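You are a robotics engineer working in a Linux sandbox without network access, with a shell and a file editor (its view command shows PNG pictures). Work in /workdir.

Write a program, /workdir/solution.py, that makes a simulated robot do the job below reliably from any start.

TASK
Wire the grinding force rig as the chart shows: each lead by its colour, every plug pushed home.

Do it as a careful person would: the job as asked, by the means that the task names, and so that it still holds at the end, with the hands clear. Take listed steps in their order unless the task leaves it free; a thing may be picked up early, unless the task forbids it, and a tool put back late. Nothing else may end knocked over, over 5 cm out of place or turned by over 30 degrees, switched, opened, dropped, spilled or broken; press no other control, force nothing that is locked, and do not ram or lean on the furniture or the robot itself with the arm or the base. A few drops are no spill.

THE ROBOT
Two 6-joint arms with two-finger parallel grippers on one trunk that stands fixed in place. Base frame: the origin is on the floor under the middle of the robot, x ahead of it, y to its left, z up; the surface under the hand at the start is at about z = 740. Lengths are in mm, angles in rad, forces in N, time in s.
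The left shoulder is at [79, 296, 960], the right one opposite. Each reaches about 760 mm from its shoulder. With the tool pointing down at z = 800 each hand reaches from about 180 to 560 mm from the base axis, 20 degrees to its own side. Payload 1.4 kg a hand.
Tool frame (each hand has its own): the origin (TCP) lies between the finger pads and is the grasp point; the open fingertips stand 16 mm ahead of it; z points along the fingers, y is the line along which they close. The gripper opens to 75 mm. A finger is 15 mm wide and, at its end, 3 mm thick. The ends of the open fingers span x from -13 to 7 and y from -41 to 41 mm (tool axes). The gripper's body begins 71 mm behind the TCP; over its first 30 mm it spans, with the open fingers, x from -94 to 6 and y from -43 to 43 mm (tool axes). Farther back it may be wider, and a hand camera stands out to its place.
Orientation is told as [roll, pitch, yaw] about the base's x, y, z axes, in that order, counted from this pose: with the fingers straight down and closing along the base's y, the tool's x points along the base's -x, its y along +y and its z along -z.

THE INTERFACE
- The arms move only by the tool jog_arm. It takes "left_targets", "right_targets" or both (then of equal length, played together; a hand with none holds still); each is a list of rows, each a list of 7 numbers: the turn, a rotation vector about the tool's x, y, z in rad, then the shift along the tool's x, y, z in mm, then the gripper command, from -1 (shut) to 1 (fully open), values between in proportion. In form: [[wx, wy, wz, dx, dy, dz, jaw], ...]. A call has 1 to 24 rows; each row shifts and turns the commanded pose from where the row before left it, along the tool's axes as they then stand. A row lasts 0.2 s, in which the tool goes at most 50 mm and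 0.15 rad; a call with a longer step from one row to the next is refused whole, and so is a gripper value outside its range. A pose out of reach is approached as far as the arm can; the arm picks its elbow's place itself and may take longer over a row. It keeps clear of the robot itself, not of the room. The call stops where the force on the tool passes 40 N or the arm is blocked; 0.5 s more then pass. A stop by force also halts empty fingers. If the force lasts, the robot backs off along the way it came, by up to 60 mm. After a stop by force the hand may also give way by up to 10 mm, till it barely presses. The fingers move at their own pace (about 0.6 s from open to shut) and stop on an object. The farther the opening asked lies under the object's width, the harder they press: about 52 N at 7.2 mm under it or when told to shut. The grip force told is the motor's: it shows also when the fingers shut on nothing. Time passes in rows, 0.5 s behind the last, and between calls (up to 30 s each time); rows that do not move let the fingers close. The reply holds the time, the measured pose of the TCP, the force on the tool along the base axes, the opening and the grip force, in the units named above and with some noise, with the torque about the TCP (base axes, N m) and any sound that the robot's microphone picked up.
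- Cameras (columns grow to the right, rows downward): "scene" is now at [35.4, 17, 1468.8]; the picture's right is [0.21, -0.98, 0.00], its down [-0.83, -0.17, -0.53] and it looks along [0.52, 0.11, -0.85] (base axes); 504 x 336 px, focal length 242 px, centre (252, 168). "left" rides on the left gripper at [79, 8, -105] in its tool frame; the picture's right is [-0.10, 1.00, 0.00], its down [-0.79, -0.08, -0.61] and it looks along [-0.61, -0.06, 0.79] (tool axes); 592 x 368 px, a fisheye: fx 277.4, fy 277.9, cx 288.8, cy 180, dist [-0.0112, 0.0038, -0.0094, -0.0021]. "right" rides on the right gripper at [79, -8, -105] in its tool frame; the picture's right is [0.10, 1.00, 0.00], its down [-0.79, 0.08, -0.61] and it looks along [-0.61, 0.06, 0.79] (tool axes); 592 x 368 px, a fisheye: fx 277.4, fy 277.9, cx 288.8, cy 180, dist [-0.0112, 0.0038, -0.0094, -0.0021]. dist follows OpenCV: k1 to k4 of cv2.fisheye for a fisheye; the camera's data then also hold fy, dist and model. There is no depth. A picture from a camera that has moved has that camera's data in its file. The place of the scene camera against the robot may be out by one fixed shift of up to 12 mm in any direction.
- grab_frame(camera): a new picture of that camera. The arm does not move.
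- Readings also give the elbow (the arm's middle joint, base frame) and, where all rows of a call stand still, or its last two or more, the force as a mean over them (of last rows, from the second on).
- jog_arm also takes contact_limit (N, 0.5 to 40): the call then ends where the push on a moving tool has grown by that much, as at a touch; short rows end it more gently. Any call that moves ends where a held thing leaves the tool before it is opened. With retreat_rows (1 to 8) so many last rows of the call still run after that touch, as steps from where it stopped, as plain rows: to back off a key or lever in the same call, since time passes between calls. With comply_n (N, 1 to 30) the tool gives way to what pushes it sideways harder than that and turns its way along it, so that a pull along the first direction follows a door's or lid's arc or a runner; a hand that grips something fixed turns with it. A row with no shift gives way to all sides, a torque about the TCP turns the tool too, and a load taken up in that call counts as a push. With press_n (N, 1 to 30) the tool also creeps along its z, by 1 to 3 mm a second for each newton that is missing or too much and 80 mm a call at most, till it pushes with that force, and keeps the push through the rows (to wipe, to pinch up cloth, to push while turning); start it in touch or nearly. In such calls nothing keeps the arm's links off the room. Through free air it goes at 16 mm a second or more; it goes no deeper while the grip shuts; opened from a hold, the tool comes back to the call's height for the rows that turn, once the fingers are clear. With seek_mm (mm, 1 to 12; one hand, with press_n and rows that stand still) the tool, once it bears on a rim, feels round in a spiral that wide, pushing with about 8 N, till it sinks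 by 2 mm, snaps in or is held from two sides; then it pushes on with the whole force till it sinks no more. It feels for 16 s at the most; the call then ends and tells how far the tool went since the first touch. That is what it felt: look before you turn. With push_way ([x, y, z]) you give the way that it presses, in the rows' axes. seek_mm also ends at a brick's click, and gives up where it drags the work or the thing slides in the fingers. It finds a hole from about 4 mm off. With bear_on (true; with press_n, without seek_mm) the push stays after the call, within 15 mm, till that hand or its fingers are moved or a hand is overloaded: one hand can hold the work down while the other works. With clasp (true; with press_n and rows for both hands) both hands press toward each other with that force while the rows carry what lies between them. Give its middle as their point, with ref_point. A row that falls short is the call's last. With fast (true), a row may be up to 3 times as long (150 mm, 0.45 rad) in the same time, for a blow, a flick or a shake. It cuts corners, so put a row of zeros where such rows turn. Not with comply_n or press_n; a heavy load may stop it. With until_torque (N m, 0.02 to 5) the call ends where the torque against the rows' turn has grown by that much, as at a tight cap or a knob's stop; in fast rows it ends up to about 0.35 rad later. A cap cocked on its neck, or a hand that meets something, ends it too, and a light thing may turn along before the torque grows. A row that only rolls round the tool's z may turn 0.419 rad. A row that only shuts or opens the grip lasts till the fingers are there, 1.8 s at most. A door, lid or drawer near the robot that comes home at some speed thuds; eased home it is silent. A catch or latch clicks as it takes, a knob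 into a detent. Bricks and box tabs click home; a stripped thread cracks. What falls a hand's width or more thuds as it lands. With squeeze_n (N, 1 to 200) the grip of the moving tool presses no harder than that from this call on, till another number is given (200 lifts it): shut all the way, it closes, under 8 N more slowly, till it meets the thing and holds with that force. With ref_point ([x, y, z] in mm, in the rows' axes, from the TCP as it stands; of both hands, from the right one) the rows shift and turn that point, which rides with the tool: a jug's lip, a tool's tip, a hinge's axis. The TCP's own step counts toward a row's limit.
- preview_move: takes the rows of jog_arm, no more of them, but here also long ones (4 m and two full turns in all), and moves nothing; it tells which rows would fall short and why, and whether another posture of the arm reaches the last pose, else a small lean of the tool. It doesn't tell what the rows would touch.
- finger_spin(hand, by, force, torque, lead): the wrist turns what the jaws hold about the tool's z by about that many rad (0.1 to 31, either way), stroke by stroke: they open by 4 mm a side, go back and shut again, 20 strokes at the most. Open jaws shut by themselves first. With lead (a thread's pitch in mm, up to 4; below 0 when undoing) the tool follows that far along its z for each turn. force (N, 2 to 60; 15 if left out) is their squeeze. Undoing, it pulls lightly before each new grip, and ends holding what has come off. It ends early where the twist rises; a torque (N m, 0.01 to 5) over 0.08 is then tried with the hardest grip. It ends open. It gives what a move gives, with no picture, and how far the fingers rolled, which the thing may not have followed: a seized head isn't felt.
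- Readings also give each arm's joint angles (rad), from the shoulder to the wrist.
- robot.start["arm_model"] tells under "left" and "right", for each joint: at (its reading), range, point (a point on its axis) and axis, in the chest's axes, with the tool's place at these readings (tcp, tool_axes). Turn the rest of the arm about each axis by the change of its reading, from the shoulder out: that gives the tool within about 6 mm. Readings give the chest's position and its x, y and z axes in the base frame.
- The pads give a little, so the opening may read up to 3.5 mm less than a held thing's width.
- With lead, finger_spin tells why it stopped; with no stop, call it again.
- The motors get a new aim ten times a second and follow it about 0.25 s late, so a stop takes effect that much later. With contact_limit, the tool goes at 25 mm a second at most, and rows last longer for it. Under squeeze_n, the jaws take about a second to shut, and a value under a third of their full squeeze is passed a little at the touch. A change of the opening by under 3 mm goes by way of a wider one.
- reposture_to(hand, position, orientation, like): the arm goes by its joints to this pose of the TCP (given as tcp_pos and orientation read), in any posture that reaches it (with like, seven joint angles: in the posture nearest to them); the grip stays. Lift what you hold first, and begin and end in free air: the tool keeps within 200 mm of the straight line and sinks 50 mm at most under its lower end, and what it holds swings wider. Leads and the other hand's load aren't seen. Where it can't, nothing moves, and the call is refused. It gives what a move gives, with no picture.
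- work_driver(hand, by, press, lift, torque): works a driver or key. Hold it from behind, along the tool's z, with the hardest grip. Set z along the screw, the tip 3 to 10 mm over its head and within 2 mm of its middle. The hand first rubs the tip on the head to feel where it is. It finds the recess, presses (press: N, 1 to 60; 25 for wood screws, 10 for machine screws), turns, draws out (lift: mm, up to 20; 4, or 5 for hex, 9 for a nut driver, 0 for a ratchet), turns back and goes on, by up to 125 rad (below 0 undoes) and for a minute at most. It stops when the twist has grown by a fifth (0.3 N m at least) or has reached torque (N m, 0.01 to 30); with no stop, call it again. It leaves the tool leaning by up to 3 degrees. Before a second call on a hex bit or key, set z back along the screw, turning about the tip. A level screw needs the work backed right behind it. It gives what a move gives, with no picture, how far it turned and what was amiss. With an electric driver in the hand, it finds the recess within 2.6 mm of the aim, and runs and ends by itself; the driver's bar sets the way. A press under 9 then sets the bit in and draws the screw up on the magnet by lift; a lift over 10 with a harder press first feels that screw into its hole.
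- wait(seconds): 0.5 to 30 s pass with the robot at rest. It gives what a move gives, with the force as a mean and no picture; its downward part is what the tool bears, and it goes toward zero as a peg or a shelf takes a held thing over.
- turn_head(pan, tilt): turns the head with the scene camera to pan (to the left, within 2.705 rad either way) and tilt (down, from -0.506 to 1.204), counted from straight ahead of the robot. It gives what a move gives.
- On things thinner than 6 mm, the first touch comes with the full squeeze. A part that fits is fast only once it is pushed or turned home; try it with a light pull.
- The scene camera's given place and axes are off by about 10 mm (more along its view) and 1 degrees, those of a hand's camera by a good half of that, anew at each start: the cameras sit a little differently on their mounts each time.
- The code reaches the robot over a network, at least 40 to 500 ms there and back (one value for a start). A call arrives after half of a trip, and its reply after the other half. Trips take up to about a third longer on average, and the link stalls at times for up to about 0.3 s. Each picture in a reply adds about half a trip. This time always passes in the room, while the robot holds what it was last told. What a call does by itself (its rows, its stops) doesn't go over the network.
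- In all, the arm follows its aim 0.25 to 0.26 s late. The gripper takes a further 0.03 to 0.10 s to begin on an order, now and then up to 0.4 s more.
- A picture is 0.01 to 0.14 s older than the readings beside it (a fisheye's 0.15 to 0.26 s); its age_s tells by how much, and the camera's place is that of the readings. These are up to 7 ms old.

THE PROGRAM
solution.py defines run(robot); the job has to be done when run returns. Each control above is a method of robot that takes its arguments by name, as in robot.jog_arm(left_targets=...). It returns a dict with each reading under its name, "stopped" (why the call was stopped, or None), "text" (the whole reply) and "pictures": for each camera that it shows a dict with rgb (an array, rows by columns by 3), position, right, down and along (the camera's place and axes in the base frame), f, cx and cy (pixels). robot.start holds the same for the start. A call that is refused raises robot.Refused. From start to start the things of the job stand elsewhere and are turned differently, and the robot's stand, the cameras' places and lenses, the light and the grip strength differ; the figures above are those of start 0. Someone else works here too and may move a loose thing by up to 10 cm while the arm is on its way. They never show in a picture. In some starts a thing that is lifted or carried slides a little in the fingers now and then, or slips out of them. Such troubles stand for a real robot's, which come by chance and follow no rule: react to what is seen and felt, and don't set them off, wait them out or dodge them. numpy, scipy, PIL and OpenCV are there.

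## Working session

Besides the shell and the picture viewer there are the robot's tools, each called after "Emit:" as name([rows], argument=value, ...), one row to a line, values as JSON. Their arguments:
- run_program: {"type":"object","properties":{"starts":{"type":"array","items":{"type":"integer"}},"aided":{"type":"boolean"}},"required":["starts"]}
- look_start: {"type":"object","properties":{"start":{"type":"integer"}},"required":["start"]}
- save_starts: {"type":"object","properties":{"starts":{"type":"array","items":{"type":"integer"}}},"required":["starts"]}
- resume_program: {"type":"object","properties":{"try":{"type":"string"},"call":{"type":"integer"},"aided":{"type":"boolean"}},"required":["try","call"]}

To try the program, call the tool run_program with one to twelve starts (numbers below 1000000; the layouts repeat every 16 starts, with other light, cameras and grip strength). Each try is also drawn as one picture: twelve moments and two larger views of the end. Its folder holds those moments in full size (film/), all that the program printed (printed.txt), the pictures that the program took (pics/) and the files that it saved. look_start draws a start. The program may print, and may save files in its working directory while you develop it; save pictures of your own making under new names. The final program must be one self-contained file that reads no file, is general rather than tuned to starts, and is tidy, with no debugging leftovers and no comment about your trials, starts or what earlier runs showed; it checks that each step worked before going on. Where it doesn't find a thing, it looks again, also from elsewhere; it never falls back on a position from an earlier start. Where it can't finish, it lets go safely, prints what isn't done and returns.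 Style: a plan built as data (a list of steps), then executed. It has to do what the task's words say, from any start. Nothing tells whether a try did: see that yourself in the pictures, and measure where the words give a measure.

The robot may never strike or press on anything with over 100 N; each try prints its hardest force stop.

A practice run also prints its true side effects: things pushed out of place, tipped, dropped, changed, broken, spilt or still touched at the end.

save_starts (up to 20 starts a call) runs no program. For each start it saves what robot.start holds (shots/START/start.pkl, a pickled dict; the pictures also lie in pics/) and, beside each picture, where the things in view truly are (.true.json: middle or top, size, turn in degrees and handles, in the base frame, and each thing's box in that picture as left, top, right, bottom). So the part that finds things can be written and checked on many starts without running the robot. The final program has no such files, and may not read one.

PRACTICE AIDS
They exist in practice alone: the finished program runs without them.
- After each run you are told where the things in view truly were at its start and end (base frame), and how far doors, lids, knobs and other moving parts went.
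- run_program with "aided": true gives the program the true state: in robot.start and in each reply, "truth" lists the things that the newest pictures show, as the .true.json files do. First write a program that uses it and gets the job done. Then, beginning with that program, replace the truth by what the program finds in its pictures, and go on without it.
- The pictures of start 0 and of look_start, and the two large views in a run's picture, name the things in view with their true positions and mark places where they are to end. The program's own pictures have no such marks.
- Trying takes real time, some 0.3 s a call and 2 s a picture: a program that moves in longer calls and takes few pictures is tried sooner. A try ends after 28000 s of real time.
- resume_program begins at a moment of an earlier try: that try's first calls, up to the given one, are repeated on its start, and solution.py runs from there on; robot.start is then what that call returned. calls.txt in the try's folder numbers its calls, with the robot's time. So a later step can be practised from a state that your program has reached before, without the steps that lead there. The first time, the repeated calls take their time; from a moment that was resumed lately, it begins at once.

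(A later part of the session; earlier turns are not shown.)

```bash
cd /workdir; ls; cmp solution.py solution_v8.py && echo same; cat src/e_two.py; cat mk.sh; cat mkfinal.sh
```

```text
dev.py
ed.py
lint.py
mk.sh
mkfinal.sh
mont.py
old
pics
runs
shots
show.py
show2.py
solution.py
solution_v8.py
src
src_v1
src_v2
src_v3
src_v4
src_v5
src_v6
src_v7
src_v8
start0
t_86.py
t_86b.py
t_90.py
t_aim.py
t_bar.py
t_bar2.py
t_c.py
t_down.py
t_dv.py
t_e.py
t_edge.py
t_el.py
t_el2.py
t_exp.py
t_f.py
t_f2.py
t_face.py
t_h.py
t_h2.py
t_h3.py
t_h4.py
t_h5.py
t_h6.py
t_h7.py
t_h8.py
t_hz.py
t_id.py
t_id2.py
t_ins.py
t_l.py
t_m.py
t_n.py
t_o.py
t_o2.py
t_p.py
t_pe.py
t_q.py
t_qs.py
t_r.py
t_ru.py
t_s.py
t_sh.py
t_shs.py
t_st.py
t_sv.py
t_tip.py
t_tr.py
t_two.py
t_two2.py
t_un.py
t_w.py
t_w2.py
t_wp.py
t_wp2.py
t_x.py
v
same
def _exp(robot):
    job=Job(robot); job.survey('left'); rig=job.rig; dev='force plate'; end=-1; colour='red'
    left=job.arms['left']
    first=rig.poses[dev].copy(); corner,along,back=c0=rig.corner(dev,end)
    job.survey('right'); right=job.use('right')
    job.look_down(right,np.array([430.,100,746]))
    bench,plug=job.examine(right,colour,min(job.loose[colour],key=lambda p:p.centre[1]))
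    P=sorted(job.pinches(right,bench,colour,plug),key=lambda p:p.cost); print(plug,*P[:4],sep='\n')
    if not P:
        right.chain.limits[ELBOW,0]=0.45
        P=sorted(job.pinches(right,bench,colour,plug),key=lambda p:p.cost); print(plug,*P[:4],sep='\n')
    pinch=P[0]
    pivot=corner+40*along+6*UP
    arm_len=BOOT_END if pinch.reach==0 else 0.0
    toward=1 if abs(wrap(pinch.grasp.yaw-pinch.yaw))>1.5 else -1
    L=apart(pinch.spot,pivot)-arm_len
    def opts():
        for a in np.arange(-0.15,0.3,0.05):
            way=-np.cos(a)*back+np.sin(a)*along
            for askew,pitch in product((0,0.3,0.6,0.8,0.9,1.0,1.1),(0.98,)):
                yaw=wrap(bearing(-toward*way)+askew)
                laid=Grasp(yaw,pitch,0,26)
                off=-toward*arm_len*heading(yaw)
                if all(right.reaches(*grasp_pose(pivot+(L+l)*way+off,laid,30)) for l in (-15,25,85)): yield a,way,laid,off
    a,way,laid,off=next(opts()); pivot=pivot+off
    print('way',a,way,L,pivot+(L-15)*way,pivot+(L+65)*way,laid)
    right.opening=pinch.grasp.opening
    job.travel(right,grasp_pose(pinch.spot,pinch.grasp,45),rest=0)
    job.close_on(right,pinch.spot,pinch.grasp,5 if pinch.reach else PLUG_WIDTH); print('width',right.width)
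    right.go(grasp_pose(pinch.spot,pinch.grasp,30),rest=0,step=12)
    job.travel(right,grasp_pose(pivot+(L-15)*way,laid,24),low=True); right.look()
    print('call',robot.n)
    arm=left; job.parked.discard('left')
    pose=rig.poses[dev]
    spot=on_front(pose,0.0)+45*back+40*UP
    tip=FINGERTIP; arm.opening=0.0
    for pitch,dyaw in product((1.2,1.1),(0,)):
        rot0=attitude(pose[2]+dyaw,pitch)
        q=arm.solve(spot-rot0@tip,rot0); print(pitch,dyaw,q)
        if q is not None: break
    print('limits',arm.chain.limits.T, 'lead',arm.lead_for(q,26*unit(back+0.3*UP),tip))
    slant=unit(back-UP)
    job.travel(arm,(spot-36*slant-rot0@tip,rot0))
    print(arm.creep(tip,spot,slant,(26,18,11,5,1,-3,-7)),arm.force); arm.look()
    p0=arm.where(tip); print(p0-spot); assert not arm.cut_short
    def at(force):
        q=arm.aim(p0+2*back-rot0@tip,rot0,arm.slack,exact=False)
        return q+arm.lead_for(q,force*back,tip)
    def plate(): return [(t['centre'],t['yaw'],t['tilt']) for t in robot.log[-1][1] or [] if t['name'] in('force plate',)]+[t['centre'] for t in robot.log[-1][1] or [] if t['name']=='red plug']
    for f in (5,10,15,19,22,24,26,27.5):
        stop=arm.trace([at(f)]*2); left.look(); e=left.where(tip)-p0
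        print('  push',f,stop,np.array([e@back,e@along,e[2]]),left.force,round(-left.force@back,1),len(robot.log)-1,plate())
        if stop: f=0; break
        if e@back>4+0.22*f: break
    r0=right.pose[0]; rot=right.pose[1]; gone=0; force=2; idle=0
    for _ in range(50):
        q=right.aim(r0+(gone+10)*way,rot,right.slack,exact=False)
        stop=right.trace([q+right.lead_for(q,force*way,np.zeros(3))]*2)
        d=right.pose[0]-r0
        last,gone=gone,max(gone,d@way)
        left.take_reply(right.reply); left.look(); e=left.where(tip)-p0
        print('  pull',force,'push',f,round(d@way,1),right.force,right.width,stop,'|',np.array([e@back,e@along,e[2]]),left.force,len(robot.log)-1,plate())
        if gone>100 or stop: break
        if gone<last+3:
            force+=2
            if force>10: break
    right.trace([q+right.lead_for(q,k*way,np.zeros(3)) for k in np.linspace(force,0,4)])
    if f: arm.trace([at(f*k) for k in np.linspace(0.9,0,8)])
    p,rot=arm.pose
    arm.go((p-20*back+5*UP,rot),(p+50*UP-30*back,rot),step=15); arm.opening=75.0
    job.park('left')
    job.put_down(right,pivot+(L+gone-40)*way,laid._replace(pitch=0.65) if right.reaches(*grasp_pose(pivot+(L+gone-40)*way,laid._replace(pitch=0.65))) else laid,30,low=True)
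    job.travel(right,(np.array([380.,-100,900]),attitude(0.3,0.4)),rest=0)
    arm=job.use('left')
    job.relocate(arm,dev)
    c=rig.corner(dev,-1)[0]-c0[0]
    u=job.look_down(arm,rig.corner(dev,-1)[0]+6*UP).runs_under('red',*rig.corner(dev,-1))
    print('DONE',u,'pose',rig.poses[dev]-first,'corner',c@c0[1],c@c0[2],'pic',len(robot.log)-1)
def run(robot):
    robot=Logged(robot); import sys; robot.out=sys.stdout;  sys.stdout=open('trace.txt','w',buffering=1)
    try: _exp(robot)
    except Exception: traceback.print_exc()
    robot.save(); sys.stdout=robot.out
#!/bin/bash
cd /workdir; cat src/p*.py src/e_log.py src/e_$1.py > solution.py; python3 -m pyflakes solution.py 2>/dev/null | head; python3 -c "import solution"
#!/bin/bash
cd /workdir; cat src/p*.py | grep -v ' #D$' > solution.py; python3 -c "import solution"; python3 lint.py solution.py
```

```bash
cd /workdir; cat src/p0_head.py src/p1_arm.py
```

```text
"""Wire the grinding force rig as its chart shows.

Lengths are in mm, angles in rad, forces in N, all in the robot's base frame.
"""
from collections import namedtuple
from contextlib import suppress
from itertools import combinations, product

import cv2
import numpy as np
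from scipy.optimize import least_squares, minimize
from scipy.spatial.transform import Rotation

UP = np.array([0.0, 0.0, 1.0])
TABLE = 740.0

# The chart: each lead's two sockets, the left one first.
CHART = {
    "red": (("force plate", "X"), ("amplifier", "B")),
    "green": (("force plate", "Y"), ("amplifier", "C")),
    "blue": (("force plate", "Z"), ("amplifier", "A")),
    "white": (("amplifier", "OUT"), ("logger", "FORCE")),
    "yellow": (("logger", "HEAT"), ("heat probe", "OUT")),
}

# The rig from left to right: box size, and each socket's place to the right of the front's middle.
Box = namedtuple("Box", "width depth height sockets")
RIG = {
    "force plate": Box(170, 110, 99, {"X": -45, "Y": 0, "Z": 45}),
    "amplifier": Box(220, 180, 85, {"A": -80, "B": -35, "C": 10, "OUT": 80}),
    "logger": Box(150, 120, 85, {"FORCE": -35, "HEAT": 35}),
    "heat probe": Box(90, 90, 70, {"OUT": 0}),
}
SOCKET_Z = TABLE + 40
DEVICES_OF = {"left": ("force plate", "amplifier"), "right": ("heat probe", "logger", "amplifier")}


class Trouble(Exception):
    """A step did not work."""


# ---------------------------------------------------------------- geometry

def unit(v):
    return v / (np.linalg.norm(v, axis=-1, keepdims=True) + 1e-12)


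def wrap(angle):
    return (angle + np.pi) % (2 * np.pi) - np.pi


def heading(yaw):
    return np.array([np.cos(yaw), np.sin(yaw), 0.0])


def rightward(yaw):
    return heading(yaw - np.pi / 2)


def bearing(v):
    return np.arctan2(v[..., 1], v[..., 0])


def apart(a, b):
    """Distance seen from above."""
    return np.linalg.norm(a[..., :2] - b[..., :2], axis=-1)


def turn(rotvec):
    return Rotation.from_rotvec(rotvec).as_matrix()


def turn_between(a, b):
    """Rotation vector, in the base frame, that takes orientation a to b."""
    return Rotation.from_matrix(b @ a.T).as_rotvec()


FINGERS_DOWN = np.diag([-1.0, 1.0, -1.0])


def attitude(yaw, pitch=0.0, roll=0.0):
    """Tool axes: fingers swung forward by pitch, rolled about the heading, facing yaw."""
    return Rotation.from_euler("yxz", [-pitch, roll, yaw]).as_matrix() @ FINGERS_DOWN


# ---------------------------------------------------------------- arms

# Sections of a finger along the tool's z: (z, x of its front edge, thickness); its rear edge is at x = 5.5.
FINGER = ((16, -4.5, 2.5), (-4, -32, 5.9), (-45, -62, 32))
JOINTS, ELBOW = [0, 1, 3, 4, 5, 6], 2
TRUNK = np.array([215.0, 440.0, 875.0])  # the hand keeps out of the robot's own block: up to this x, |y| and z
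DECK_X, DECK_Z = 205.0, 825.0            # that block's upper front edge
STIFFNESS = np.array([80.0, 80.0, 80.0, 10.0, 10.0, 10.0])  # N m / rad
# What the readings leave out, with usual values and their spread: each joint's offset, sag (rad / N m)
# and backlash; the camera's shift and turn on its mount; the arm's height.
OFFSET, SAG, BACKLASH = slice(0, 6), slice(6, 12), slice(12, 18)
MOUNT_SHIFT, MOUNT_TURN, HEIGHT = slice(18, 21), slice(21, 24), 24
ERROR_USUAL = np.r_[np.zeros(6), 0.05 / STIFFNESS, np.array([1.5, 0.4, 0.4, 1.2, 1.2, 1.3]) / 1000, np.zeros(6), 4.8]
ERROR_SPREAD = np.r_[np.repeat([0.01, 0.05], 3), 0.015 / STIFFNESS, np.full(6, 0.0006), np.repeat([6, 0.012], 3), 1.5]


class Chain:
    """Kinematics of one arm; forward() also takes stacks of joint vectors."""

    def __init__(self, start, side):
        model, chest = start["arm_model"][side], np.array(start["chest position"])
        self.home = np.array(model["at"])[JOINTS]
        self.limits = np.array(model["range"])[JOINTS]
        self.limits[ELBOW] = 0.74, 2.86  # stretched farther, the arm sways; folded farther, it nears its own shoulder
        self.points = np.array(model["point"])[JOINTS] + chest
        self.axes = unit(np.array(model["axis"])[JOINTS])
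        self.cross = np.array([np.cross(np.eye(3), axis) for axis in self.axes])
        self.tcp = np.array(model["tcp"]) + chest
        self.tool = Rotation.from_matrix(np.array(model["tool_axes"]).T).as_matrix()

    def forward(self, q):
        """TCP, tool axes, and each joint's axis and point."""
        angle = (q - self.home)[..., None, None]
        turns = np.eye(3) + np.sin(angle) * self.cross + (1 - np.cos(angle)) * (self.cross @ self.cross)
        rot = np.broadcast_to(np.eye(3), turns.shape[:-3] + (3, 3))
        shift, axes, points = 0.0, [], []
        for j in range(6):
            axes.append(rot @ self.axes[j])
            points.append(rot @ self.points[j] + shift)
            rot = rot @ turns[..., j, :, :]
            shift = points[-1] - rot @ self.points[j]
        return rot @ self.tcp + shift, rot @ self.tool, np.stack(axes, -2), np.stack(points, -2)

    def weight_torque(self, q):
        """Rough torque (N m) of the links' weight on each joint."""
        tcp, rot, axes, points = self.forward(q)
        masses = [(1, 1.0, points[..., 2, :]), (2, 1.0, points[..., 3, :]),
                  (5, 1.0, tcp + rot @ np.array([-40.0, 0.0, -120.0]))]
        torque = 0.0
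        for last_joint, kg, centre in masses:
            moment = np.cross(centre[..., None, :] - points, -0.00981 * kg * UP)
            torque = torque + (moment * axes).sum(-1) * (np.arange(6) <= last_joint)
        return torque

    def inverse(self, p, rot, q):
        """Joints near q for this pose, and how far (mm) they miss it."""
        weight = np.repeat([1.0, 200.0], 3)
        for _ in range(40):
            at, now, axes, points = self.forward(q)
            error = np.r_[p - at, turn_between(now, rot)] * weight
            if np.linalg.norm(error) < 0.005:
                break
            jac = np.hstack([np.cross(axes, at - points), axes]).T * weight[:, None]
            step = np.linalg.solve(jac.T @ jac + 10 * np.eye(6), jac.T @ error)
            q = np.clip(q + step * min(1.0, 0.4 / (abs(step).max() + 1e-9)), *self.limits.T)
        return q, np.linalg.norm(error)


class Arm:
    """One arm, moved in true coordinates by way of its calibrated errors."""

    def __init__(self, robot, side):
        self.robot, self.side = robot, side
        self.chain = Chain(robot.start, side)
        self.sign = 1 if side == "left" else -1
        # Joint offsets turn the hand, but hardly shift it in the middle of its workspace.
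        self.middle = np.array([420.0, self.sign * 280, 820])
        self.middle_q = self.chain.inverse(self.middle, FINGERS_DOWN, self.chain.home)[0]
        self.errors = ERROR_USUAL.copy()
        self.opening = 75.0
        self.snapped = self.cut_short = False
        self.barred = []  # poses that the arm was sent to and did not get to
        self.q, self.slack = self.chain.home, np.zeros(6)
        self.take_reply(robot.start)
        self.command = self.reading
        picture = robot.start["pictures"][side]
        p, rot = self.reading
        self.mount = rot.T @ (picture["position"] - p), rot.T @ camera_axes(picture)

    def take_reply(self, reply):
        self.reply = reply
        rot = Rotation.from_euler("xyz", reply[self.side + "_orientation"]).as_matrix() @ FINGERS_DOWN
        self.reading = np.array(reply[self.side + "_tcp_pos"]), rot
        self.pass_through(self.chain.inverse(*self.reading, np.array(reply[self.side + "_joint angles"])[JOINTS])[0])
        self.width, self.force = reply[self.side + "_width"], np.array(reply[self.side + "_force"])

    def pass_through(self, q):
        """Note that the motors have turned to q, and which way their backlash is taken up (-1 to 1)."""
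        self.slack = np.clip(self.slack + (q - self.q) / 0.0015, -1, 1)
        self.q = q

    def bend(self, q, slack, errors):
        return errors[OFFSET] + errors[SAG] * self.chain.weight_torque(q) - errors[BACKLASH] * slack

    def shift(self, errors):
        return self.middle - self.chain.forward(self.middle_q + errors[OFFSET])[0] + errors[HEIGHT] * UP

    def tool_pose(self, q, slack, errors):
        p, rot = self.chain.forward(q + self.bend(q, slack, errors))[:2]
        return p + self.shift(errors), rot

    def camera_mount(self, errors):
        return self.mount[0] + errors[MOUNT_SHIFT], self.mount[1] @ turn(errors[MOUNT_TURN])

    def camera_pose(self, q, slack, errors):
        p, rot = self.tool_pose(q, slack, errors)
        place, axes = self.camera_mount(errors)
        return p + rot @ place, rot @ axes

    @property
    def pose(self):
        return self.tool_pose(self.q, self.slack, self.errors)

    def where(self, point):
        p, rot = self.pose
        return p + rot @ point

    def solve(self, p, rot, slack=0.0, exact=True):
        """Joint readings at which the tool truly has this pose (or nearly, if not exact); None if out of reach."""
        bent, miss = self.chain.inverse(p - self.shift(self.errors), rot, self.chain.home)
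        q = bent
        for _ in range(3):
            q = bent - self.bend(q, slack, self.errors)
        within = np.clip(q, *(self.chain.limits + [0.06, -0.06]).T)
        reached = miss + 100 * abs(q - within).max() < (0.5 if exact else 15)
        clear = not self.meets_trunk(*self.chain.forward(within)[:2]) and not self.meets_trunk(p, rot, -6)
        return within if reached and clear else None

    def meets_trunk(self, p, rot, margin=0.0):
        return any((abs(point) < TRUNK + margin).all() for point in (p, p + rot @ self.mount[0]))

    def reaches(self, p, rot):
        barred = any(np.linalg.norm(p - at) < 20 and np.linalg.norm(turn_between(rot, axes)) < 0.3
                     for at, axes in self.barred)
        return not barred and self.solve(p, rot) is not None

    def aim(self, p, rot, slack=0.0, exact=True):
        q = self.solve(p, rot, slack, exact)
        if q is None:
            raise Trouble(f"the {self.side} arm does not reach {np.round(p)}")
        return q

    def lead_for(self, q, force, point):
        """How far the soft joints' aim has to lead for a force at a point of the tool."""
        p, rot, axes, points = self.chain.forward(q)
        return np.cross(axes, p + rot @ point - points) @ force / 1000 / STIFFNESS

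    def play(self, poses, step=48.0):
        """Go straight through poses of the motors' own frame; return why the call stopped, if it did."""
        rows, (p0, rot0) = [], self.command
        jaw = float(np.clip(self.opening / 37.5 - 1, -1, 1))
        for p, rot in poses:
            spin = turn_between(rot0, rot)
            count = int(max(np.linalg.norm(p - p0) / step, np.linalg.norm(spin) / 0.14)) + 1
            for k in range(count):
                axes = turn(spin * k / count) @ rot0
                rows.append([*map(float, spin @ axes / count), *map(float, (p - p0) @ axes / count), jaw])
            p0, rot0 = p, rot
        for first in range(0, len(rows), 24):
            self.take_reply(self.robot.jog_arm(**{self.side + "_targets": rows[first:first + 24]}))
            self.snapped |= "snap" in self.reply["text"]
            self.cut_short |= "out of reach" in self.reply["text"]
            for l in self.reply["text"].split("\n"): #D
                if "heard" in l or "stopped" in l or "reach" in l: print("      !", self.robot.n, l) #D
            if self.reply["stopped"]:
                self.command = self.reading
                return self.reply["stopped"]
        self.command = p0, rot0
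        return None

    def trace(self, targets, step=48.0):
        """Aim the motors at one joint target after the other."""
        return self.play([self.chain.forward(q)[:2] for q in targets], step)

    def go(self, *poses, rest=1, step=35.0):
        targets = [self.aim(*pose, exact=False) for pose in poses]
        for q in targets[:-1]:
            self.pass_through(q)
        if self.trace(targets + targets[-1:] * rest, step):
            raise Trouble(f"the {self.side} arm was stopped: {self.reply['stopped']}")

    def creep(self, point, goal, way, gaps, last=np.inf):
        """Bring a point of the tool toward a goal in short straight steps, each mending the last one's error.

        Returns how far the point is then short of its last aim, and how far aside of it.
        """
        for last, gap in zip([last, *gaps], gaps):
            error = goal - gap * way - self.where(point)
            ahead = error @ way
            step = min(ahead, last - gap + 1) * way + 0.85 * (error - ahead * way)
            if self.play([(self.command[0] + step * min(1.0, 25 / np.linalg.norm(step)), self.command[1])]):
                raise Trouble(f"the {self.side} arm was stopped: {self.reply['stopped']}")
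        error = goal - gaps[-1] * way - self.where(point)
        return error @ way, np.linalg.norm(np.cross(error, way))

    @property
    def astray(self):
        """Whether the hand is far from its command: it is held back, or the robot has cut a move short."""
        (p, rot), (at, now) = self.command, self.reading
        return np.linalg.norm(p - at) > 20 or np.linalg.norm(turn_between(now, rot)) > 0.1

    def start_afresh(self):
        """In free air: give the arm a command outright, a little above where it is, to count on from."""
        self.cut_short = False
        p, rot = self.reading[0] + 15 * UP, self.reading[1]
        self.take_reply(self.robot.reposture_to(
            hand=self.side, position=p.tolist(), like=self.reply[self.side + "_joint angles"],
            orientation=Rotation.from_matrix(rot @ FINGERS_DOWN).as_euler("xyz").tolist()))
        self.command = self.reading if self.reply["stopped"] else (p, rot)

    def set_opening(self, opening):
        """Open or shut the fingers; a stop by force halts them, so they are told again."""
        self.opening = opening
        for _ in range(3):
            if not self.play([self.command] * 2):
                break

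    def look(self):
        picture = self.robot.grab_frame(camera=self.side)["pictures"][self.side]
        print('      lag', np.round(self.command[0] - self.reading[0], 1), np.round(turn_between(self.reading[1], self.command[1]), 3)) #D
        rot = camera_axes(picture) @ self.mount[1].T
        q = self.chain.inverse(picture["position"] - rot @ self.mount[0], rot, self.q)[0]
        return View(picture, self, q, self.slack)
```

```bash
cd /workdir; cat src/p6_job.py
```

```text
# ---------------------------------------------------------------- the job

FINGERTIP = np.array([5.5, 0.0, 16.0])  # the fingers' rear corner, which is lowest when they are swung forward
PLUG_WIDTH = 11.8                       # the opening read with a barrel in the fingers
EMPTY_WIDTH = 0.7                       # and the most that is read with nothing in them
DEPTH_HOME = 10.0                       # how deep the pin goes
PUSHES = (6, 8.5, 10.5, 12)             # a harder push would slide the device
ROCKING = ((0, 0), (1, 0), (0, 1), (-1, 0), (0, -1), (1, 0), (0, 0), (0, 0))
# Places over the left half of the bench from which to look for the devices; mirrored for the right arm.
LOOKOUTS = ((360, 350, 930), (360, 100, 930), (400, 230, 910), (400, 0, 920), (400, 450, 910), (300, 230, 940))
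# Places at which to look for a lost lead: x, and y counted from between its sockets.
SEARCH_PLACES = ((380, 0), (380, -200), (380, 200), (270, -200), (270, 0), (270, 200), (470, -120), (470, 120),
                 (380, -400), (380, 400))

Grasp = namedtuple("Grasp", "yaw pitch roll opening floor", defaults=[TABLE])
Pinch = namedtuple("Pinch", "cost spot yaw reach grasp")
Step = namedtuple("Step", "action arguments tries")


def grasp_pose(spot, grasp, height=0.0):
    """The hand's pose with its fingertips this far over the bench, on either side of a spot."""
    rot = attitude(grasp.yaw, grasp.pitch, grasp.roll)
    upward = attitude(grasp.yaw, 0, grasp.roll) @ -UP
    lowest = grasp.floor + height + (grasp.opening / 2 + 2) * abs(np.sin(grasp.roll))
    corner = spot - 6.5 * heading(grasp.yaw) + upward * (lowest - spot[2]) / upward[2]
    return corner - rot @ FINGERTIP, rot


def down_views(arm, spot, height):
    """Poses from which the hand's camera looks down on a spot; last, those where the robot's deck may hide it."""
    outward, poses = bearing(spot - arm.chain.points[0]), []
    for nearer, share, higher, pitch in product((0, 50, 100, 170), (0.4, 0.9), (0, 40, 80), (0.1, 0.3, 0.5, -0.1)):
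        rot = attitude(share * outward, pitch)
        camera = spot - nearer * heading(outward)
        camera += (height + higher) * (UP - heading(share * outward) / np.tan(1.28 - pitch))
        hidden_up_to = DECK_X + (DECK_X - camera[0]) * (DECK_Z - spot[2]) / (camera[2] - DECK_Z)
        poses.append((max(hidden_up_to, spot[0] - 10), (camera - rot @ arm.mount[0], rot)))
    return [pose for _, pose in sorted(poses, key=lambda entry: entry[0])]


def side_for(sockets):
    return next(side for side, devices in DEVICES_OF.items() if all(device in devices for device, _ in sockets))


class Job:
    """The steps of the plan, and what they know of the bench."""

    def __init__(self, robot):
        self.robot = robot
        self.arms = {side: Arm(robot, side) for side in DEVICES_OF}
        self.rig = Rig()
        self.loose = {colour: [] for colour in CHART}
        self.lengths = dict.fromkeys(CHART, SHORTEST_LEAD)
        self.misses, self.shifts = dict.fromkeys(CHART, 0), dict.fromkeys(CHART, 0)  # since a lead's last plug went in
        self.gripped = []
        self.touch_height = 0.0
        self.parked, self.surveyed, self.doubtful, self.pinned = set(), set(), set(), set()

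    def free_sockets(self, colour):
        return [socket for socket in CHART[colour] if socket not in self.rig.plugged]

    # ------------------------------------------------------------ getting about

    def clearance(self, poses, opening, hold=None):
        points = hand_points(opening)
        if hold:
            points = np.vstack([points, hold.tip, cylinder(hold.centre, hold.axis, BARREL_RADIUS, -15, 15)[::5]])
        return self.rig.distance(np.array([p + points @ rot.T for p, rot in poses])).min()

    def way_to(self, arm, goal, hold=None, low=False):
        """The lowest way to a pose that keeps clear of the rig, over the cables unless told to stay low; or None."""
        start, opening = arm.pose, max(arm.opening, arm.width)
        needed = min(15.0, self.clearance([start, goal], opening, hold) - 3)
        ways = [(0, 815), (40, 815), (0, 850), (40, 850)] + [(80, 830), (0, 930), (80, 930)] * (arm.opening > 0)
        if low or apart(start[0], goal[0]) < 60 or min(start[0][2], goal[0][2]) > 815:
            ways.insert(0, (0, 0))
        best = None
        for back, height in ways:
            way = [(np.array([p[0] - back, p[1], max(p[2], height)]), rot) for p, rot in (start, goal)] + [goal]
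            between = [(p0 + (p1 - p0) * k, turn(turn_between(rot0, rot1) * k) @ rot0)
                       for (p0, rot0), (p1, rot1) in zip([start] + way, way) for k in np.linspace(0.1, 1, 10)]
            room = self.clearance(between, opening, hold)
            better = (best is None or room > best[0]) and not any(arm.meets_trunk(*pose, -6) for pose in between[10:])
            if better and all(arm.solve(*pose, exact=False) is not None for pose in between[9::5]):
                best = room, way
                if room >= needed:
                    break
        if best is None or best[0] < min(needed, 3):
            return None
        return [pose for pose, last in zip(best[1], [start] + best[1])
                if pose is goal or np.linalg.norm(pose[0] - last[0]) + 99 * np.linalg.norm(pose[1] - last[1]) > 4]

    def can_go(self, arm, pose, room):
        return self.clearance([pose], arm.opening) > room and arm.reaches(*pose) and self.way_to(arm, pose)

    def travel(self, arm, goal, hold=None, rest=1, low=False):
        laden = arm.opening == 0
        if arm.cut_short and not laden:
            arm.start_afresh()
        way = self.way_to(arm, goal, hold, low)
        if not way:
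            raise Trouble(f"no clear way for the {arm.side} arm")
        arm.go(*way, rest=rest, step=15 if low else 25 if laden else 40)
        if not laden and arm.astray:
            print('   ASTRAY', arm.command[0] - arm.reading[0], goal[0], self.robot.n, file=self.robot.out) #D
            arm.barred.append(goal)
            arm.start_afresh()
            raise Trouble(f"the {arm.side} arm did not get to {np.round(goal[0])}")

    def park(self, side):
        arm = self.arms[side]
        if side not in self.parked:
            self.travel(arm, (np.array([200.0, arm.sign * 560, 1000]), attitude(arm.sign * 0.9, 0.3)), rest=0)
            self.parked.add(side)

    def use(self, side):
        """An arm to work with, the other being out of its way."""
        self.park("left" if side == "right" else "right")
        self.parked.discard(side)
        return self.arms[side]

    def put_down(self, arm, spot, grasp, height=45, low=False):
        self.travel(arm, grasp_pose(spot, grasp, height), rest=0, low=low)
        arm.go(grasp_pose(spot, grasp, max(self.touch_height + 1, 3)), step=12)
        arm.set_opening(grasp.opening + 4)
        arm.go(grasp_pose(spot, grasp, 50), rest=0, step=15)

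    def let_go(self, arm):
        """If the hand is shut, put what it holds back where it lay, and open it."""
        try:
            if arm.opening == 0 and arm.width > EMPTY_WIDTH:
                self.put_down(arm, *self.gripped[-1])
        finally:
            if arm.opening == 0:
                arm.set_opening(26.0)

    # ------------------------------------------------------------ looking at the rig

    def look_at(self, arm, device, swing, rise, pitch, roll=0.0):
        """A picture of a device's front, from swing to its left and from rise above; None if out of reach."""
        middle, yaw = on_front(self.rig.poses[device], 0.0), self.rig.poses[device][2] / 2
        rot = attitude(yaw + 1.25 * swing, pitch, roll)
        arm.opening = 75.0
        for distance in (250, 290, 340):
            camera = middle + distance * (np.sin(rise) * UP - np.cos(rise) * heading(yaw + swing))
            pose = camera - rot @ arm.mount[0], rot
            if self.can_go(arm, pose, 30):
                self.travel(arm, pose)
                return arm.look()
        return None

    def scan(self, arm):
        """Pictures of the row of devices from well above, one after the other."""
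        arm.opening = 75.0
        for x, y, z in LOOKOUTS:
            pose = np.array([x, arm.sign * y, z], float), attitude(0, 0.6)
            if self.can_go(arm, pose, 20):
                self.travel(arm, pose)
                yield arm.look()

    def survey(self, side):
        """Find this arm's devices and calibrate the arm on their sockets."""
        arm, rig, devices, views = self.use(side), self.rig, DEVICES_OF[side], []

        def calibrate():
            sightings = [seen for view in views for seen in rig.sightings(view) if seen.device in rig.poses]
            if not sightings:
                raise Trouble("no socket is to be seen")
            others = {device: pose for device, pose in rig.poses.items() if device not in devices and self.surveyed}
            misfit = rig.calibrate(arm, sightings, find_fingertips(views), sorted({seen.device for seen in sightings}))
            rig.poses.update(others)
            return sightings, misfit

        for view in self.scan(arm):
            views.append(view)
            for seen in rig.sightings(view):
                if seen.device not in rig.poses:
                    rig.place_roughly(seen)
            if len(views) > 1 and set(devices) <= set(rig.poses):
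                break
        else:
            raise Trouble("not found: " + ", ".join(sorted(set(devices) - set(rig.poses))))
        for device in devices:
            calibrate()
            for angles in ((0.65, 0.55, 0.45, -0.25), (0, 0.36, 0.75, 0), (-0.65, 0.5, 0.6, 0.25))[::-arm.sign]:
                views += filter(None, [self.look_at(arm, device, *angles)])
        sightings, misfit = calibrate()
        print(side, len(views), len(sightings), np.round(np.sort(misfit)[[len(misfit)//2,-3,-2,-1]], 2), rig.poses) #D
        self.robot.extra.append((side, arm.errors.copy(), {k: v.copy() for k, v in rig.poses.items()})) #D
        if np.median(misfit) > 1.0:
            raise Trouble(f"the {side} arm's pictures do not agree")
        probe = [seen for seen in sightings if seen.device == "heat probe"]
        if "heat probe" in devices and probe:
            rig.face(sorted(probe, key=lambda seen: apart(seen.view.place, rig.poses["heat probe"]))[:4])
        self.doubtful |= {seen.device for seen, off in zip(sightings, misfit) if off > 5 and seen.device in devices}
        self.surveyed.add(side)

    def relocate(self, arm, device):
        """Find a device again that may have been moved: from near by, else from above first."""
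        rig, before = self.rig, self.rig.poses[device]
        free = sum((device, label) not in rig.plugged for label in RIG[device].sockets)
        print('   relocate', device) #D

        def whole(views):
            return (seen for view in views if view for seen in rig.sightings(view)
                    if seen.device == device and len(seen.offsets) == free)

        def close_looks():
            return list(whole(self.look_at(arm, device, swing, 0.55, 0.55) for swing in (0.45, 0, -0.45)))

        if free:
            sightings = close_looks()
            first = next(whole(self.scan(arm)), None) if len(sightings) < 2 else None
            if first:
                rig.place_roughly(first)
                sightings = close_looks()
            if len(sightings) > 1:
                rig.follow(sightings, (30.0, 30.0, 0.2))
            if len(sightings) < 2 or max(map(rig.misplaced, sightings)) > 6:
                rig.poses[device] = before
                raise Trouble(f"the {device} is not found again")
            if free == 1:
                rig.face(sightings)
        print('   moved', rig.poses[device] - before) #D
        self.doubtful.discard(device)

    def inspect(self, side):
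        """Check that each plug on this arm's side still sits in its socket."""
        arm = self.use(side)
        for device in DEVICES_OF[side]:
            unseen = [socket for socket, colour in self.rig.plugged.items()
                      if socket[0] == device and side_for(CHART[colour]) == side]
            for angles in ((0, 0.7, 0.2), (0.4, 0.6, 0.35), (-0.4, 0.6, 0.35)):
                view = self.look_at(arm, device, *angles) if unseen else None
                if view:
                    unseen = [socket for socket in unseen
                              if not seated(view, *self.rig.socket(socket), self.rig.plugged[socket])]
            for socket in unseen:
                print('   UNSEATED', socket) #D
                del self.rig.plugged[socket]
                self.doubtful.add(device)

    # ------------------------------------------------------------ looking at the leads

    def plugs_on(self, bench, colour):
        """The plugs in view that may be a lead's loose ends."""
        if not self.free_sockets(colour):
            return []
        anchor = self.anchor(colour)
        return [plug for plug in bench.plugs(colour) if anchor is None or apart(plug.centre, anchor) < LONGEST_LEAD]

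    def look_down(self, arm, spot, height=225):
        """Look at the bench round a spot from above, and note the plugs there."""
        arm.opening = 75.0
        pose = next((pose for pose in down_views(arm, spot, height) if self.can_go(arm, pose, 20)), None)
        if pose is None:
            raise Trouble(f"the {arm.side} arm cannot look at {np.round(spot)}")
        self.travel(arm, pose)
        view = arm.look()
        self.doubtful |= {seen.device for seen in self.rig.sightings(view)
                          if seen.device in DEVICES_OF[arm.side] and self.rig.misplaced(seen) > 10}
        bench = Bench(view, self.rig, spot, 260.0, 1.2)
        for colour, known in self.loose.items():
            out_of_sight = [plug for plug in known if not bench.shows(plug.centre)]
            plugs = sorted(self.plugs_on(bench, colour) + out_of_sight, key=lambda plug: -plug.score)
            self.loose[colour] = [plug for k, plug in enumerate(plugs)
                                  if all(apart(plug.centre, other.centre) > 30 for other in plugs[:k])]
        return bench

    def search(self, side):
        """Look over this arm's side of the bench for the leads."""
        arm = self.use(side)
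        for y in (20, 250, 470):
            self.look_down(arm, np.array([340.0, arm.sign * y, LYING_Z]), 250)
        for colour, plugs in self.loose.items():
            if len(plugs) > 1:
                self.lengths[colour] = np.clip(apart(plugs[0].centre, plugs[1].centre), SHORTEST_LEAD, LONGEST_LEAD)
        print({c: [(p.centre[:2].round().tolist(), round(np.degrees(p.yaw)), round(float(p.score), 2)) for p in l] for c, l in self.loose.items()}) #D

    def forget(self, colour, gone):
        self.loose[colour] = [plug for plug in self.loose[colour] if apart(plug.centre, gone.centre) > 30]

    def anchor(self, colour):
        """Where a lead's cable leaves its plugged end, if it has one."""
        for socket in CHART[colour]:
< truncated lines 288-442 >
...r), np.arange(-210, 211, 15.0)
        targets = plane_grid(plug.centre, heading(0), rightward(0), steps, steps)
        room = bench.room(bench.others(colour) | ~bench.seen)
        own_room = bench.room(bench.beyond(colour, plug.centre, pinch.reach + 60))
        stretches = (room, np.linspace(-max(pinch.reach, 45), 20, 8)), (own_room, (-15, 20))
        distance, options = self.rig.distance(targets), []
        far_enough = min(40 * self.shifts[colour], 140)  # a lead that keeps springing back is drawn ever farther
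        for spin in np.linspace(-2.0, 2.0, 11):
            yaw = pinch.yaw + spin
            spots = targets - pinch.reach * heading(yaw)
            free, own = (np.min([bench.at(image, targets + along * heading(yaw)) for along in lengths], 0)
                         for image, lengths in stretches)
            move = apart(spots, pinch.spot) + 45 * abs(spin)
            cost = (move + 3 * np.maximum(far_enough - move, 0) + 1.5 * np.maximum(100 - distance, 0)
                    + 3 * np.maximum(25 - own, 0) + 5 * np.maximum(35 - free, 0) + 20 * np.maximum(17 - free, 0))
            allowed = ((np.minimum(targets[..., 0] - 25, spots[..., 0]) > FARTHEST_EDGE - 5)
                       & (distance > 55) & (apart(targets, plug.centre) + 60 * abs(spin) > 40))
            if pinch.reach:
                # A plug trails behind the pinch, the more so the more cable there is between them.
                askew = abs(wrap(bearing(plug.centre - spots) - yaw))
                cost += 60 * askew
                allowed &= (askew < 40 / pinch.reach) & (apart(spots, plug.centre) > 1.25 * pinch.reach)
            if anchor is not None:
                tether = max(self.lengths[colour] - pinch.reach - 70, apart(pinch.spot, anchor))
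                allowed &= apart(spots, anchor) < tether
                cost += 40 * np.maximum(abs(wrap(bearing(spots - anchor) - yaw)) - 0.8, 0) * (pinch.reach == 0)
            options += [(*option, spin) for option in zip(cost[allowed], targets[allowed], spots[allowed])]
        return sorted(options, key=lambda option: option[0])

    def plan_shift(self, arm, bench, wide, colour, plug):
        """The cheapest pinch and place after which the plug can be taken."""
        bench = max((bench, wide), key=lambda view: min(len(view.tail(colour, plug)), 24))
        ways = []
        for pinch in sorted(self.pinches(arm, bench, colour, plug), key=lambda pinch: pinch.cost)[:10]:
            for cost, target, new, spin in self.places(wide, colour, plug, pinch)[:400]:
                yaw, laid = wrap(pinch.yaw + spin), pinch.grasp._replace(yaw=pinch.grasp.yaw + spin)
                if ways and pinch.cost + cost / 4 > ways[-1][0]:
                    break
                if (abs(yaw) < 2.1 and self.fits(arm, new, laid, 10)
                        and self.fits(arm, target, Grasp(yaw, PITCH, 0, 26), 20)
                        and self.fits(arm, target, Grasp(yaw + 0.3 * np.sign(yaw), PITCH, 0, 26))):
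                    ways.append((pinch.cost + cost / 4, pinch, new, laid, Plug(target, yaw, 0.5)))
                    break
        if not ways:
            raise Trouble(f"there is no way to lay the {colour} plug free")
        print('   SHIFT', colour, ways[-1], 'call', self.robot.n) #D
        return ways[-1][1:]

    def shift(self, arm, bench, colour, plug):
        """Draw a lead's end out to where its plug can be taken."""
        wide = self.look_down(arm, np.array([min(plug.centre[0], 370.0), plug.centre[1], LYING_Z]), 300)
        pinch, new, laid, expected = self.plan_shift(arm, bench, wide, colour, plug)
        arm.opening = pinch.grasp.opening
        self.travel(arm, grasp_pose(pinch.spot, pinch.grasp, 45), rest=0)
        self.close_on(arm, pinch.spot, pinch.grasp, 5 if pinch.reach else PLUG_WIDTH)
        print('   width', arm.width) #D
        if arm.width < EMPTY_WIDTH:
            raise Trouble(f"the fingers missed the {colour} lead")
        height = 18 if wide.headroom(colour, np.linspace(pinch.spot, new, 30)).min() > 20 else 55
        arm.go(grasp_pose(pinch.spot, pinch.grasp, height), rest=0, step=12)
        arm.look() #D
        self.shifts[colour] += 1
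        self.forget(colour, plug)
        self.loose[colour].insert(0, expected)
        self.put_down(arm, new, laid, height, low=True)

    # ------------------------------------------------------------ plugging in

    def sight_socket(self, arm, hold, socket, roll, gap):
        """Hold the plug this far before its socket and look; return the ring's place and the hold as seen."""
        device, label = socket
        camera = arm.camera_mount(arm.errors)[0]
        for aside in (0, 4, -4):
            point, yaw = self.rig.socket(socket)
            ring = hold.tip + gap * hold.axis
            aside += camera[1] * (1 - np.linalg.norm(ring - camera) / np.linalg.norm(hold.centre - camera))
            goal = point - aside * attitude(yaw, hold.pitch, roll)[:, 1] - 4 * UP
            self.travel(arm, hold.pose(goal - (gap + 6) * heading(yaw), yaw, roll), hold, rest=0)
            arm.creep(hold.tip, goal, heading(yaw), (gap + 3, gap))
            self.check_grip(arm, self.colour_of(socket))
            view = arm.look()
            self.robot.extra.append(('aim', len(self.robot.log) - 1, socket, gap, point, yaw)) #D
            hold = hold.as_seen(view)
            pixel = ring_near(view, point, yaw, 7)
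            print('   ring score', round(view.ring_score, 2)) #D
            sightings = [seen for seen in self.rig.sightings(view)
                         if seen.device == device and self.rig.misplaced(seen) < 8]
            if pixel is not None:
                sightings.append(Sighting(view, device, np.array([RIG[device].sockets[label]], float), pixel[None]))
            if sightings:
                self.rig.follow(sightings)
            if pixel is not None:
                point, yaw = self.rig.socket(socket)
                print('   ring', view.on_plane(pixel, point, heading(yaw)) - point, point - self.robot.extra[-1][4]) #D
                return view.on_plane(pixel, point, heading(yaw)), hold
        self.doubtful.add(device)
        raise Trouble(f"socket {label} of the {device} is not where it was")

    @staticmethod
    def colour_of(socket):
        return next(colour for colour, sockets in CHART.items() if socket in sockets)

    def push_home(self, arm, hold, point, yaw, roll):
        """Feed the pin in and rock the plug under a growing push; True once it is fast, else it is drawn out again."""
        inward = heading(yaw)

        def depth():
            return (arm.where(hold.tip) - point) @ inward

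        def pushing(depth, force, swing=0.0, nod=0.0):
            q = arm.aim(*hold.pose(point + depth * inward, yaw + 0.07 * swing, roll, 0.06 * nod), arm.slack)
            return q + arm.lead_for(q, force * inward, hold.tip)

        def state(): #D
            d = arm.where(hold.tip) - point #D
            return np.array([d @ inward, d @ rightward(yaw), d[2]]), arm.width #D
        short, aside = arm.creep(hold.tip, point, inward, (26, 17, 11, 7.5, 4.5))
        print('   before', *state()) #D
        if short > 5 or aside > 4:
            raise Trouble("something holds the plug back")
        arm.snapped = False
        arm.creep(hold.tip, point, inward, (2, -0.5, -3))
        print('   in', *state()) #D
        home = DEPTH_HOME
        for force in PUSHES:
            if arm.snapped or depth() > home + 8 or arm.width < PLUG_WIDTH - 1.5 or force > 9 and depth() < 3:
                break
            reached = min(depth() + 1, home)
            arm.trace([pushing(reached, force, *rock) for rock in ROCKING])
            if force == PUSHES[0]:
                home = np.clip(depth() + 4, DEPTH_HOME, DEPTH_HOME + 8)
            print('   push', force, *state()) #D
        reached = depth() - 2
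        arm.trace([pushing(reached, force) for force in (5, 2, 0, 0)])
        print('   rest', *state()) #D
        if arm.snapped:
            return True
        arm.look() #D
        arm.trace([pushing(reached - 2 * k, -1, *rock) for k, rock in enumerate(ROCKING)])
        print('   out', *state()) #D
        if depth() > home - 3:
            arm.trace([pushing(depth(), 0)] * 2)
            return True
        return False

    def plug_in(self, arm, hold, colour, socket):
        """Put the held plug into its socket, let go and see that it stays."""
        point, yaw = self.rig.socket(socket)
        roll = max((0, 0.15, -0.15, 0.3, -0.3), key=lambda roll: min(8, self.clearance(
            [hold.pose(point + depth * heading(yaw), yaw, roll) for depth in (-60, -25, 10)], 24)) - abs(roll))
        for gap in (80, 68, 56):
            if arm.solve(*hold.pose(point - (gap + 10) * heading(yaw), yaw, roll)) is not None:
                hold = self.sight_socket(arm, hold, socket, roll, gap)[1]
                break
        for aside, above in ((0, 0), (0, 0), (0, 1.8), (0, -1.8), (1.8, 0), (-1.8, 0)):
            point, hold = self.sight_socket(arm, hold, socket, roll, 42)
            yaw = self.rig.socket(socket)[1]
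            if abs(hold.pitch - PITCH - 0.04) > 0.15:
                raise Trouble(f"the {colour} plug has turned in the fingers")
            if self.push_home(arm, hold, point + aside * rightward(yaw) + above * UP, yaw, roll):
                break
        else:
            raise Trouble(f"the {colour} plug does not go in")
        arm.set_opening(24.0)
        p, rot = arm.pose
        arm.go((p + 25 * UP - 4 * heading(yaw), rot), (p + 55 * UP - 25 * heading(yaw), rot), step=15)
        self.robot.extra.append(('home', len(self.robot.log), socket, colour, point, yaw)) #D
        if not seated(arm.look(), point, yaw, colour):
            raise Trouble(f"the {colour} plug did not stay in")
        self.rig.plugged[socket] = colour

    def pairings(self, colour):
        """Each loose end with its socket; first the one whose move drags or, worse, pushes the other end least."""
        sockets = self.free_sockets(colour)
        plugs = sorted(self.loose[colour][:len(sockets)], key=lambda plug: -plug.centre[1])
        if len(plugs) == 1:
            return [(plugs[0], sockets[0 if np.sin(plugs[0].yaw) > 0 else -1])]

        def disturbance(end):
            point, yaw = self.rig.socket(sockets[end])
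            span = apart(point - 120 * heading(yaw), plugs[1 - end].centre)
            return max(0.4 * (span - 0.9 * self.lengths[colour]), 0.7 * self.lengths[colour] - span)

        return [(plugs[end], sockets[end]) for end in sorted(range(len(plugs)), key=disturbance)]

    def connect(self, colour):
        """Plug in one more end of a lead, shifting it first if it cannot be taken as it lies."""
        if not self.free_sockets(colour):
            return
        arm, shifts = self.use(side_for(CHART[colour])), 0
        for _ in range(6):
            for device in self.doubtful & set(DEVICES_OF[arm.side]):
                self.relocate(arm, device)
            if not self.loose[colour]:
                self.find(arm, colour)
            blocked = []
            for guess, socket in self.pairings(colour):
                bench, plug = self.examine(arm, colour, guess)
                if plug is None or self.doubtful & set(DEVICES_OF[arm.side]):
                    continue
                print(colour, socket, plug.centre, round(np.degrees(plug.yaw)), plug.score, 'call', self.robot.n, 'pic', len(self.robot.log) - 1) #D
                grasp = self.choose_grasp(arm, bench, colour, plug, patient=shifts < 3)
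                if grasp and (shifts or self.misses[colour] % 3 < 2):
                    self.misses[colour] += 1
                    hold = self.take(arm, colour, plug, grasp)
                    self.plug_in(arm, hold, colour, socket)
                    self.drag(colour, plug, socket)
                    self.misses[colour] = self.shifts[colour] = 0
                    return
                blocked.append((bench, plug))
            if blocked:
                bench, plug = blocked[(shifts + self.misses[colour]) % len(blocked)]
                shifts += 1
                self.shift(arm, bench, colour, plug)
        raise Trouble(f"no end of the {colour} lead can be taken")

    def drag(self, colour, taken, socket):
        """Forget a plug that has been taken, and guess where it will drag the lead's other end."""
        point, yaw = self.rig.socket(socket)
        held = (point - 110 * heading(yaw)) * [1, 1, 0] + LYING_Z * UP
        reach = 0.9 * self.lengths[colour]
        self.forget(colour, taken)
        self.loose[colour] = [
            plug._replace(centre=held + unit(plug.centre - held) * min(apart(plug.centre, held), reach))
            for plug in self.loose[colour][:len(self.free_sockets(colour))]]

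    # ------------------------------------------------------------ the plan

    def wiring_plan(self):
        """A step for each plug still loose.

        Leads near the devices go first, before other cables hang over them; those with a covered plug go last.
        """
        def rank(colour):
            plugs = self.loose[colour][:2]
            return any(plug.covered for plug in plugs), -np.mean([plug.centre[0] for plug in plugs] or [0])

        colours = [colour for colour in CHART if side_for(CHART[colour]) in self.surveyed and colour not in self.pinned]
        return [Step(self.connect, (colour,), 4)
                for colour in sorted(colours, key=rank) for _ in self.free_sockets(colour)]

    def execute(self, plan):
        """Do each step; after one that fails, empty the hands and try it again."""
        for action, arguments, tries in plan:
            for _ in range(tries):
                try:
                    action(*arguments)
                    break
                except (Trouble, self.robot.Refused) as trouble:
                    print(f"{action.__name__} {' '.join(arguments)}: {trouble}")
                    print('TROUBLE', action.__name__, arguments, trouble, file=self.robot.out) #D
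                    for arm in self.arms.values():
                        with suppress(Trouble, self.robot.Refused):
                            self.let_go(arm)


def run(robot):
    job = Job(robot)
    job.execute([Step(action, (side,), 3) for side in DEVICES_OF for action in (job.survey, job.search)]
                + [Step(job.check_free, (colour,), 2) for colour in CHART])
    for _ in range(3):  # a plug that is left over, or found loose at the inspection, goes into the next plan
        plan = job.wiring_plan()
        if plan:
            job.execute(plan + [Step(job.inspect, (side,), 2) for side in sorted(job.surveyed)])
    job.execute([Step(job.park, (side,), 3) for side in DEVICES_OF])
    for colour in CHART:
        for device, label in job.free_sockets(colour):
            print(f"Not done: the {colour} lead is not in socket {label} of the {device}.")
            print('NOT DONE', colour, device, label, file=robot.out) #D
```

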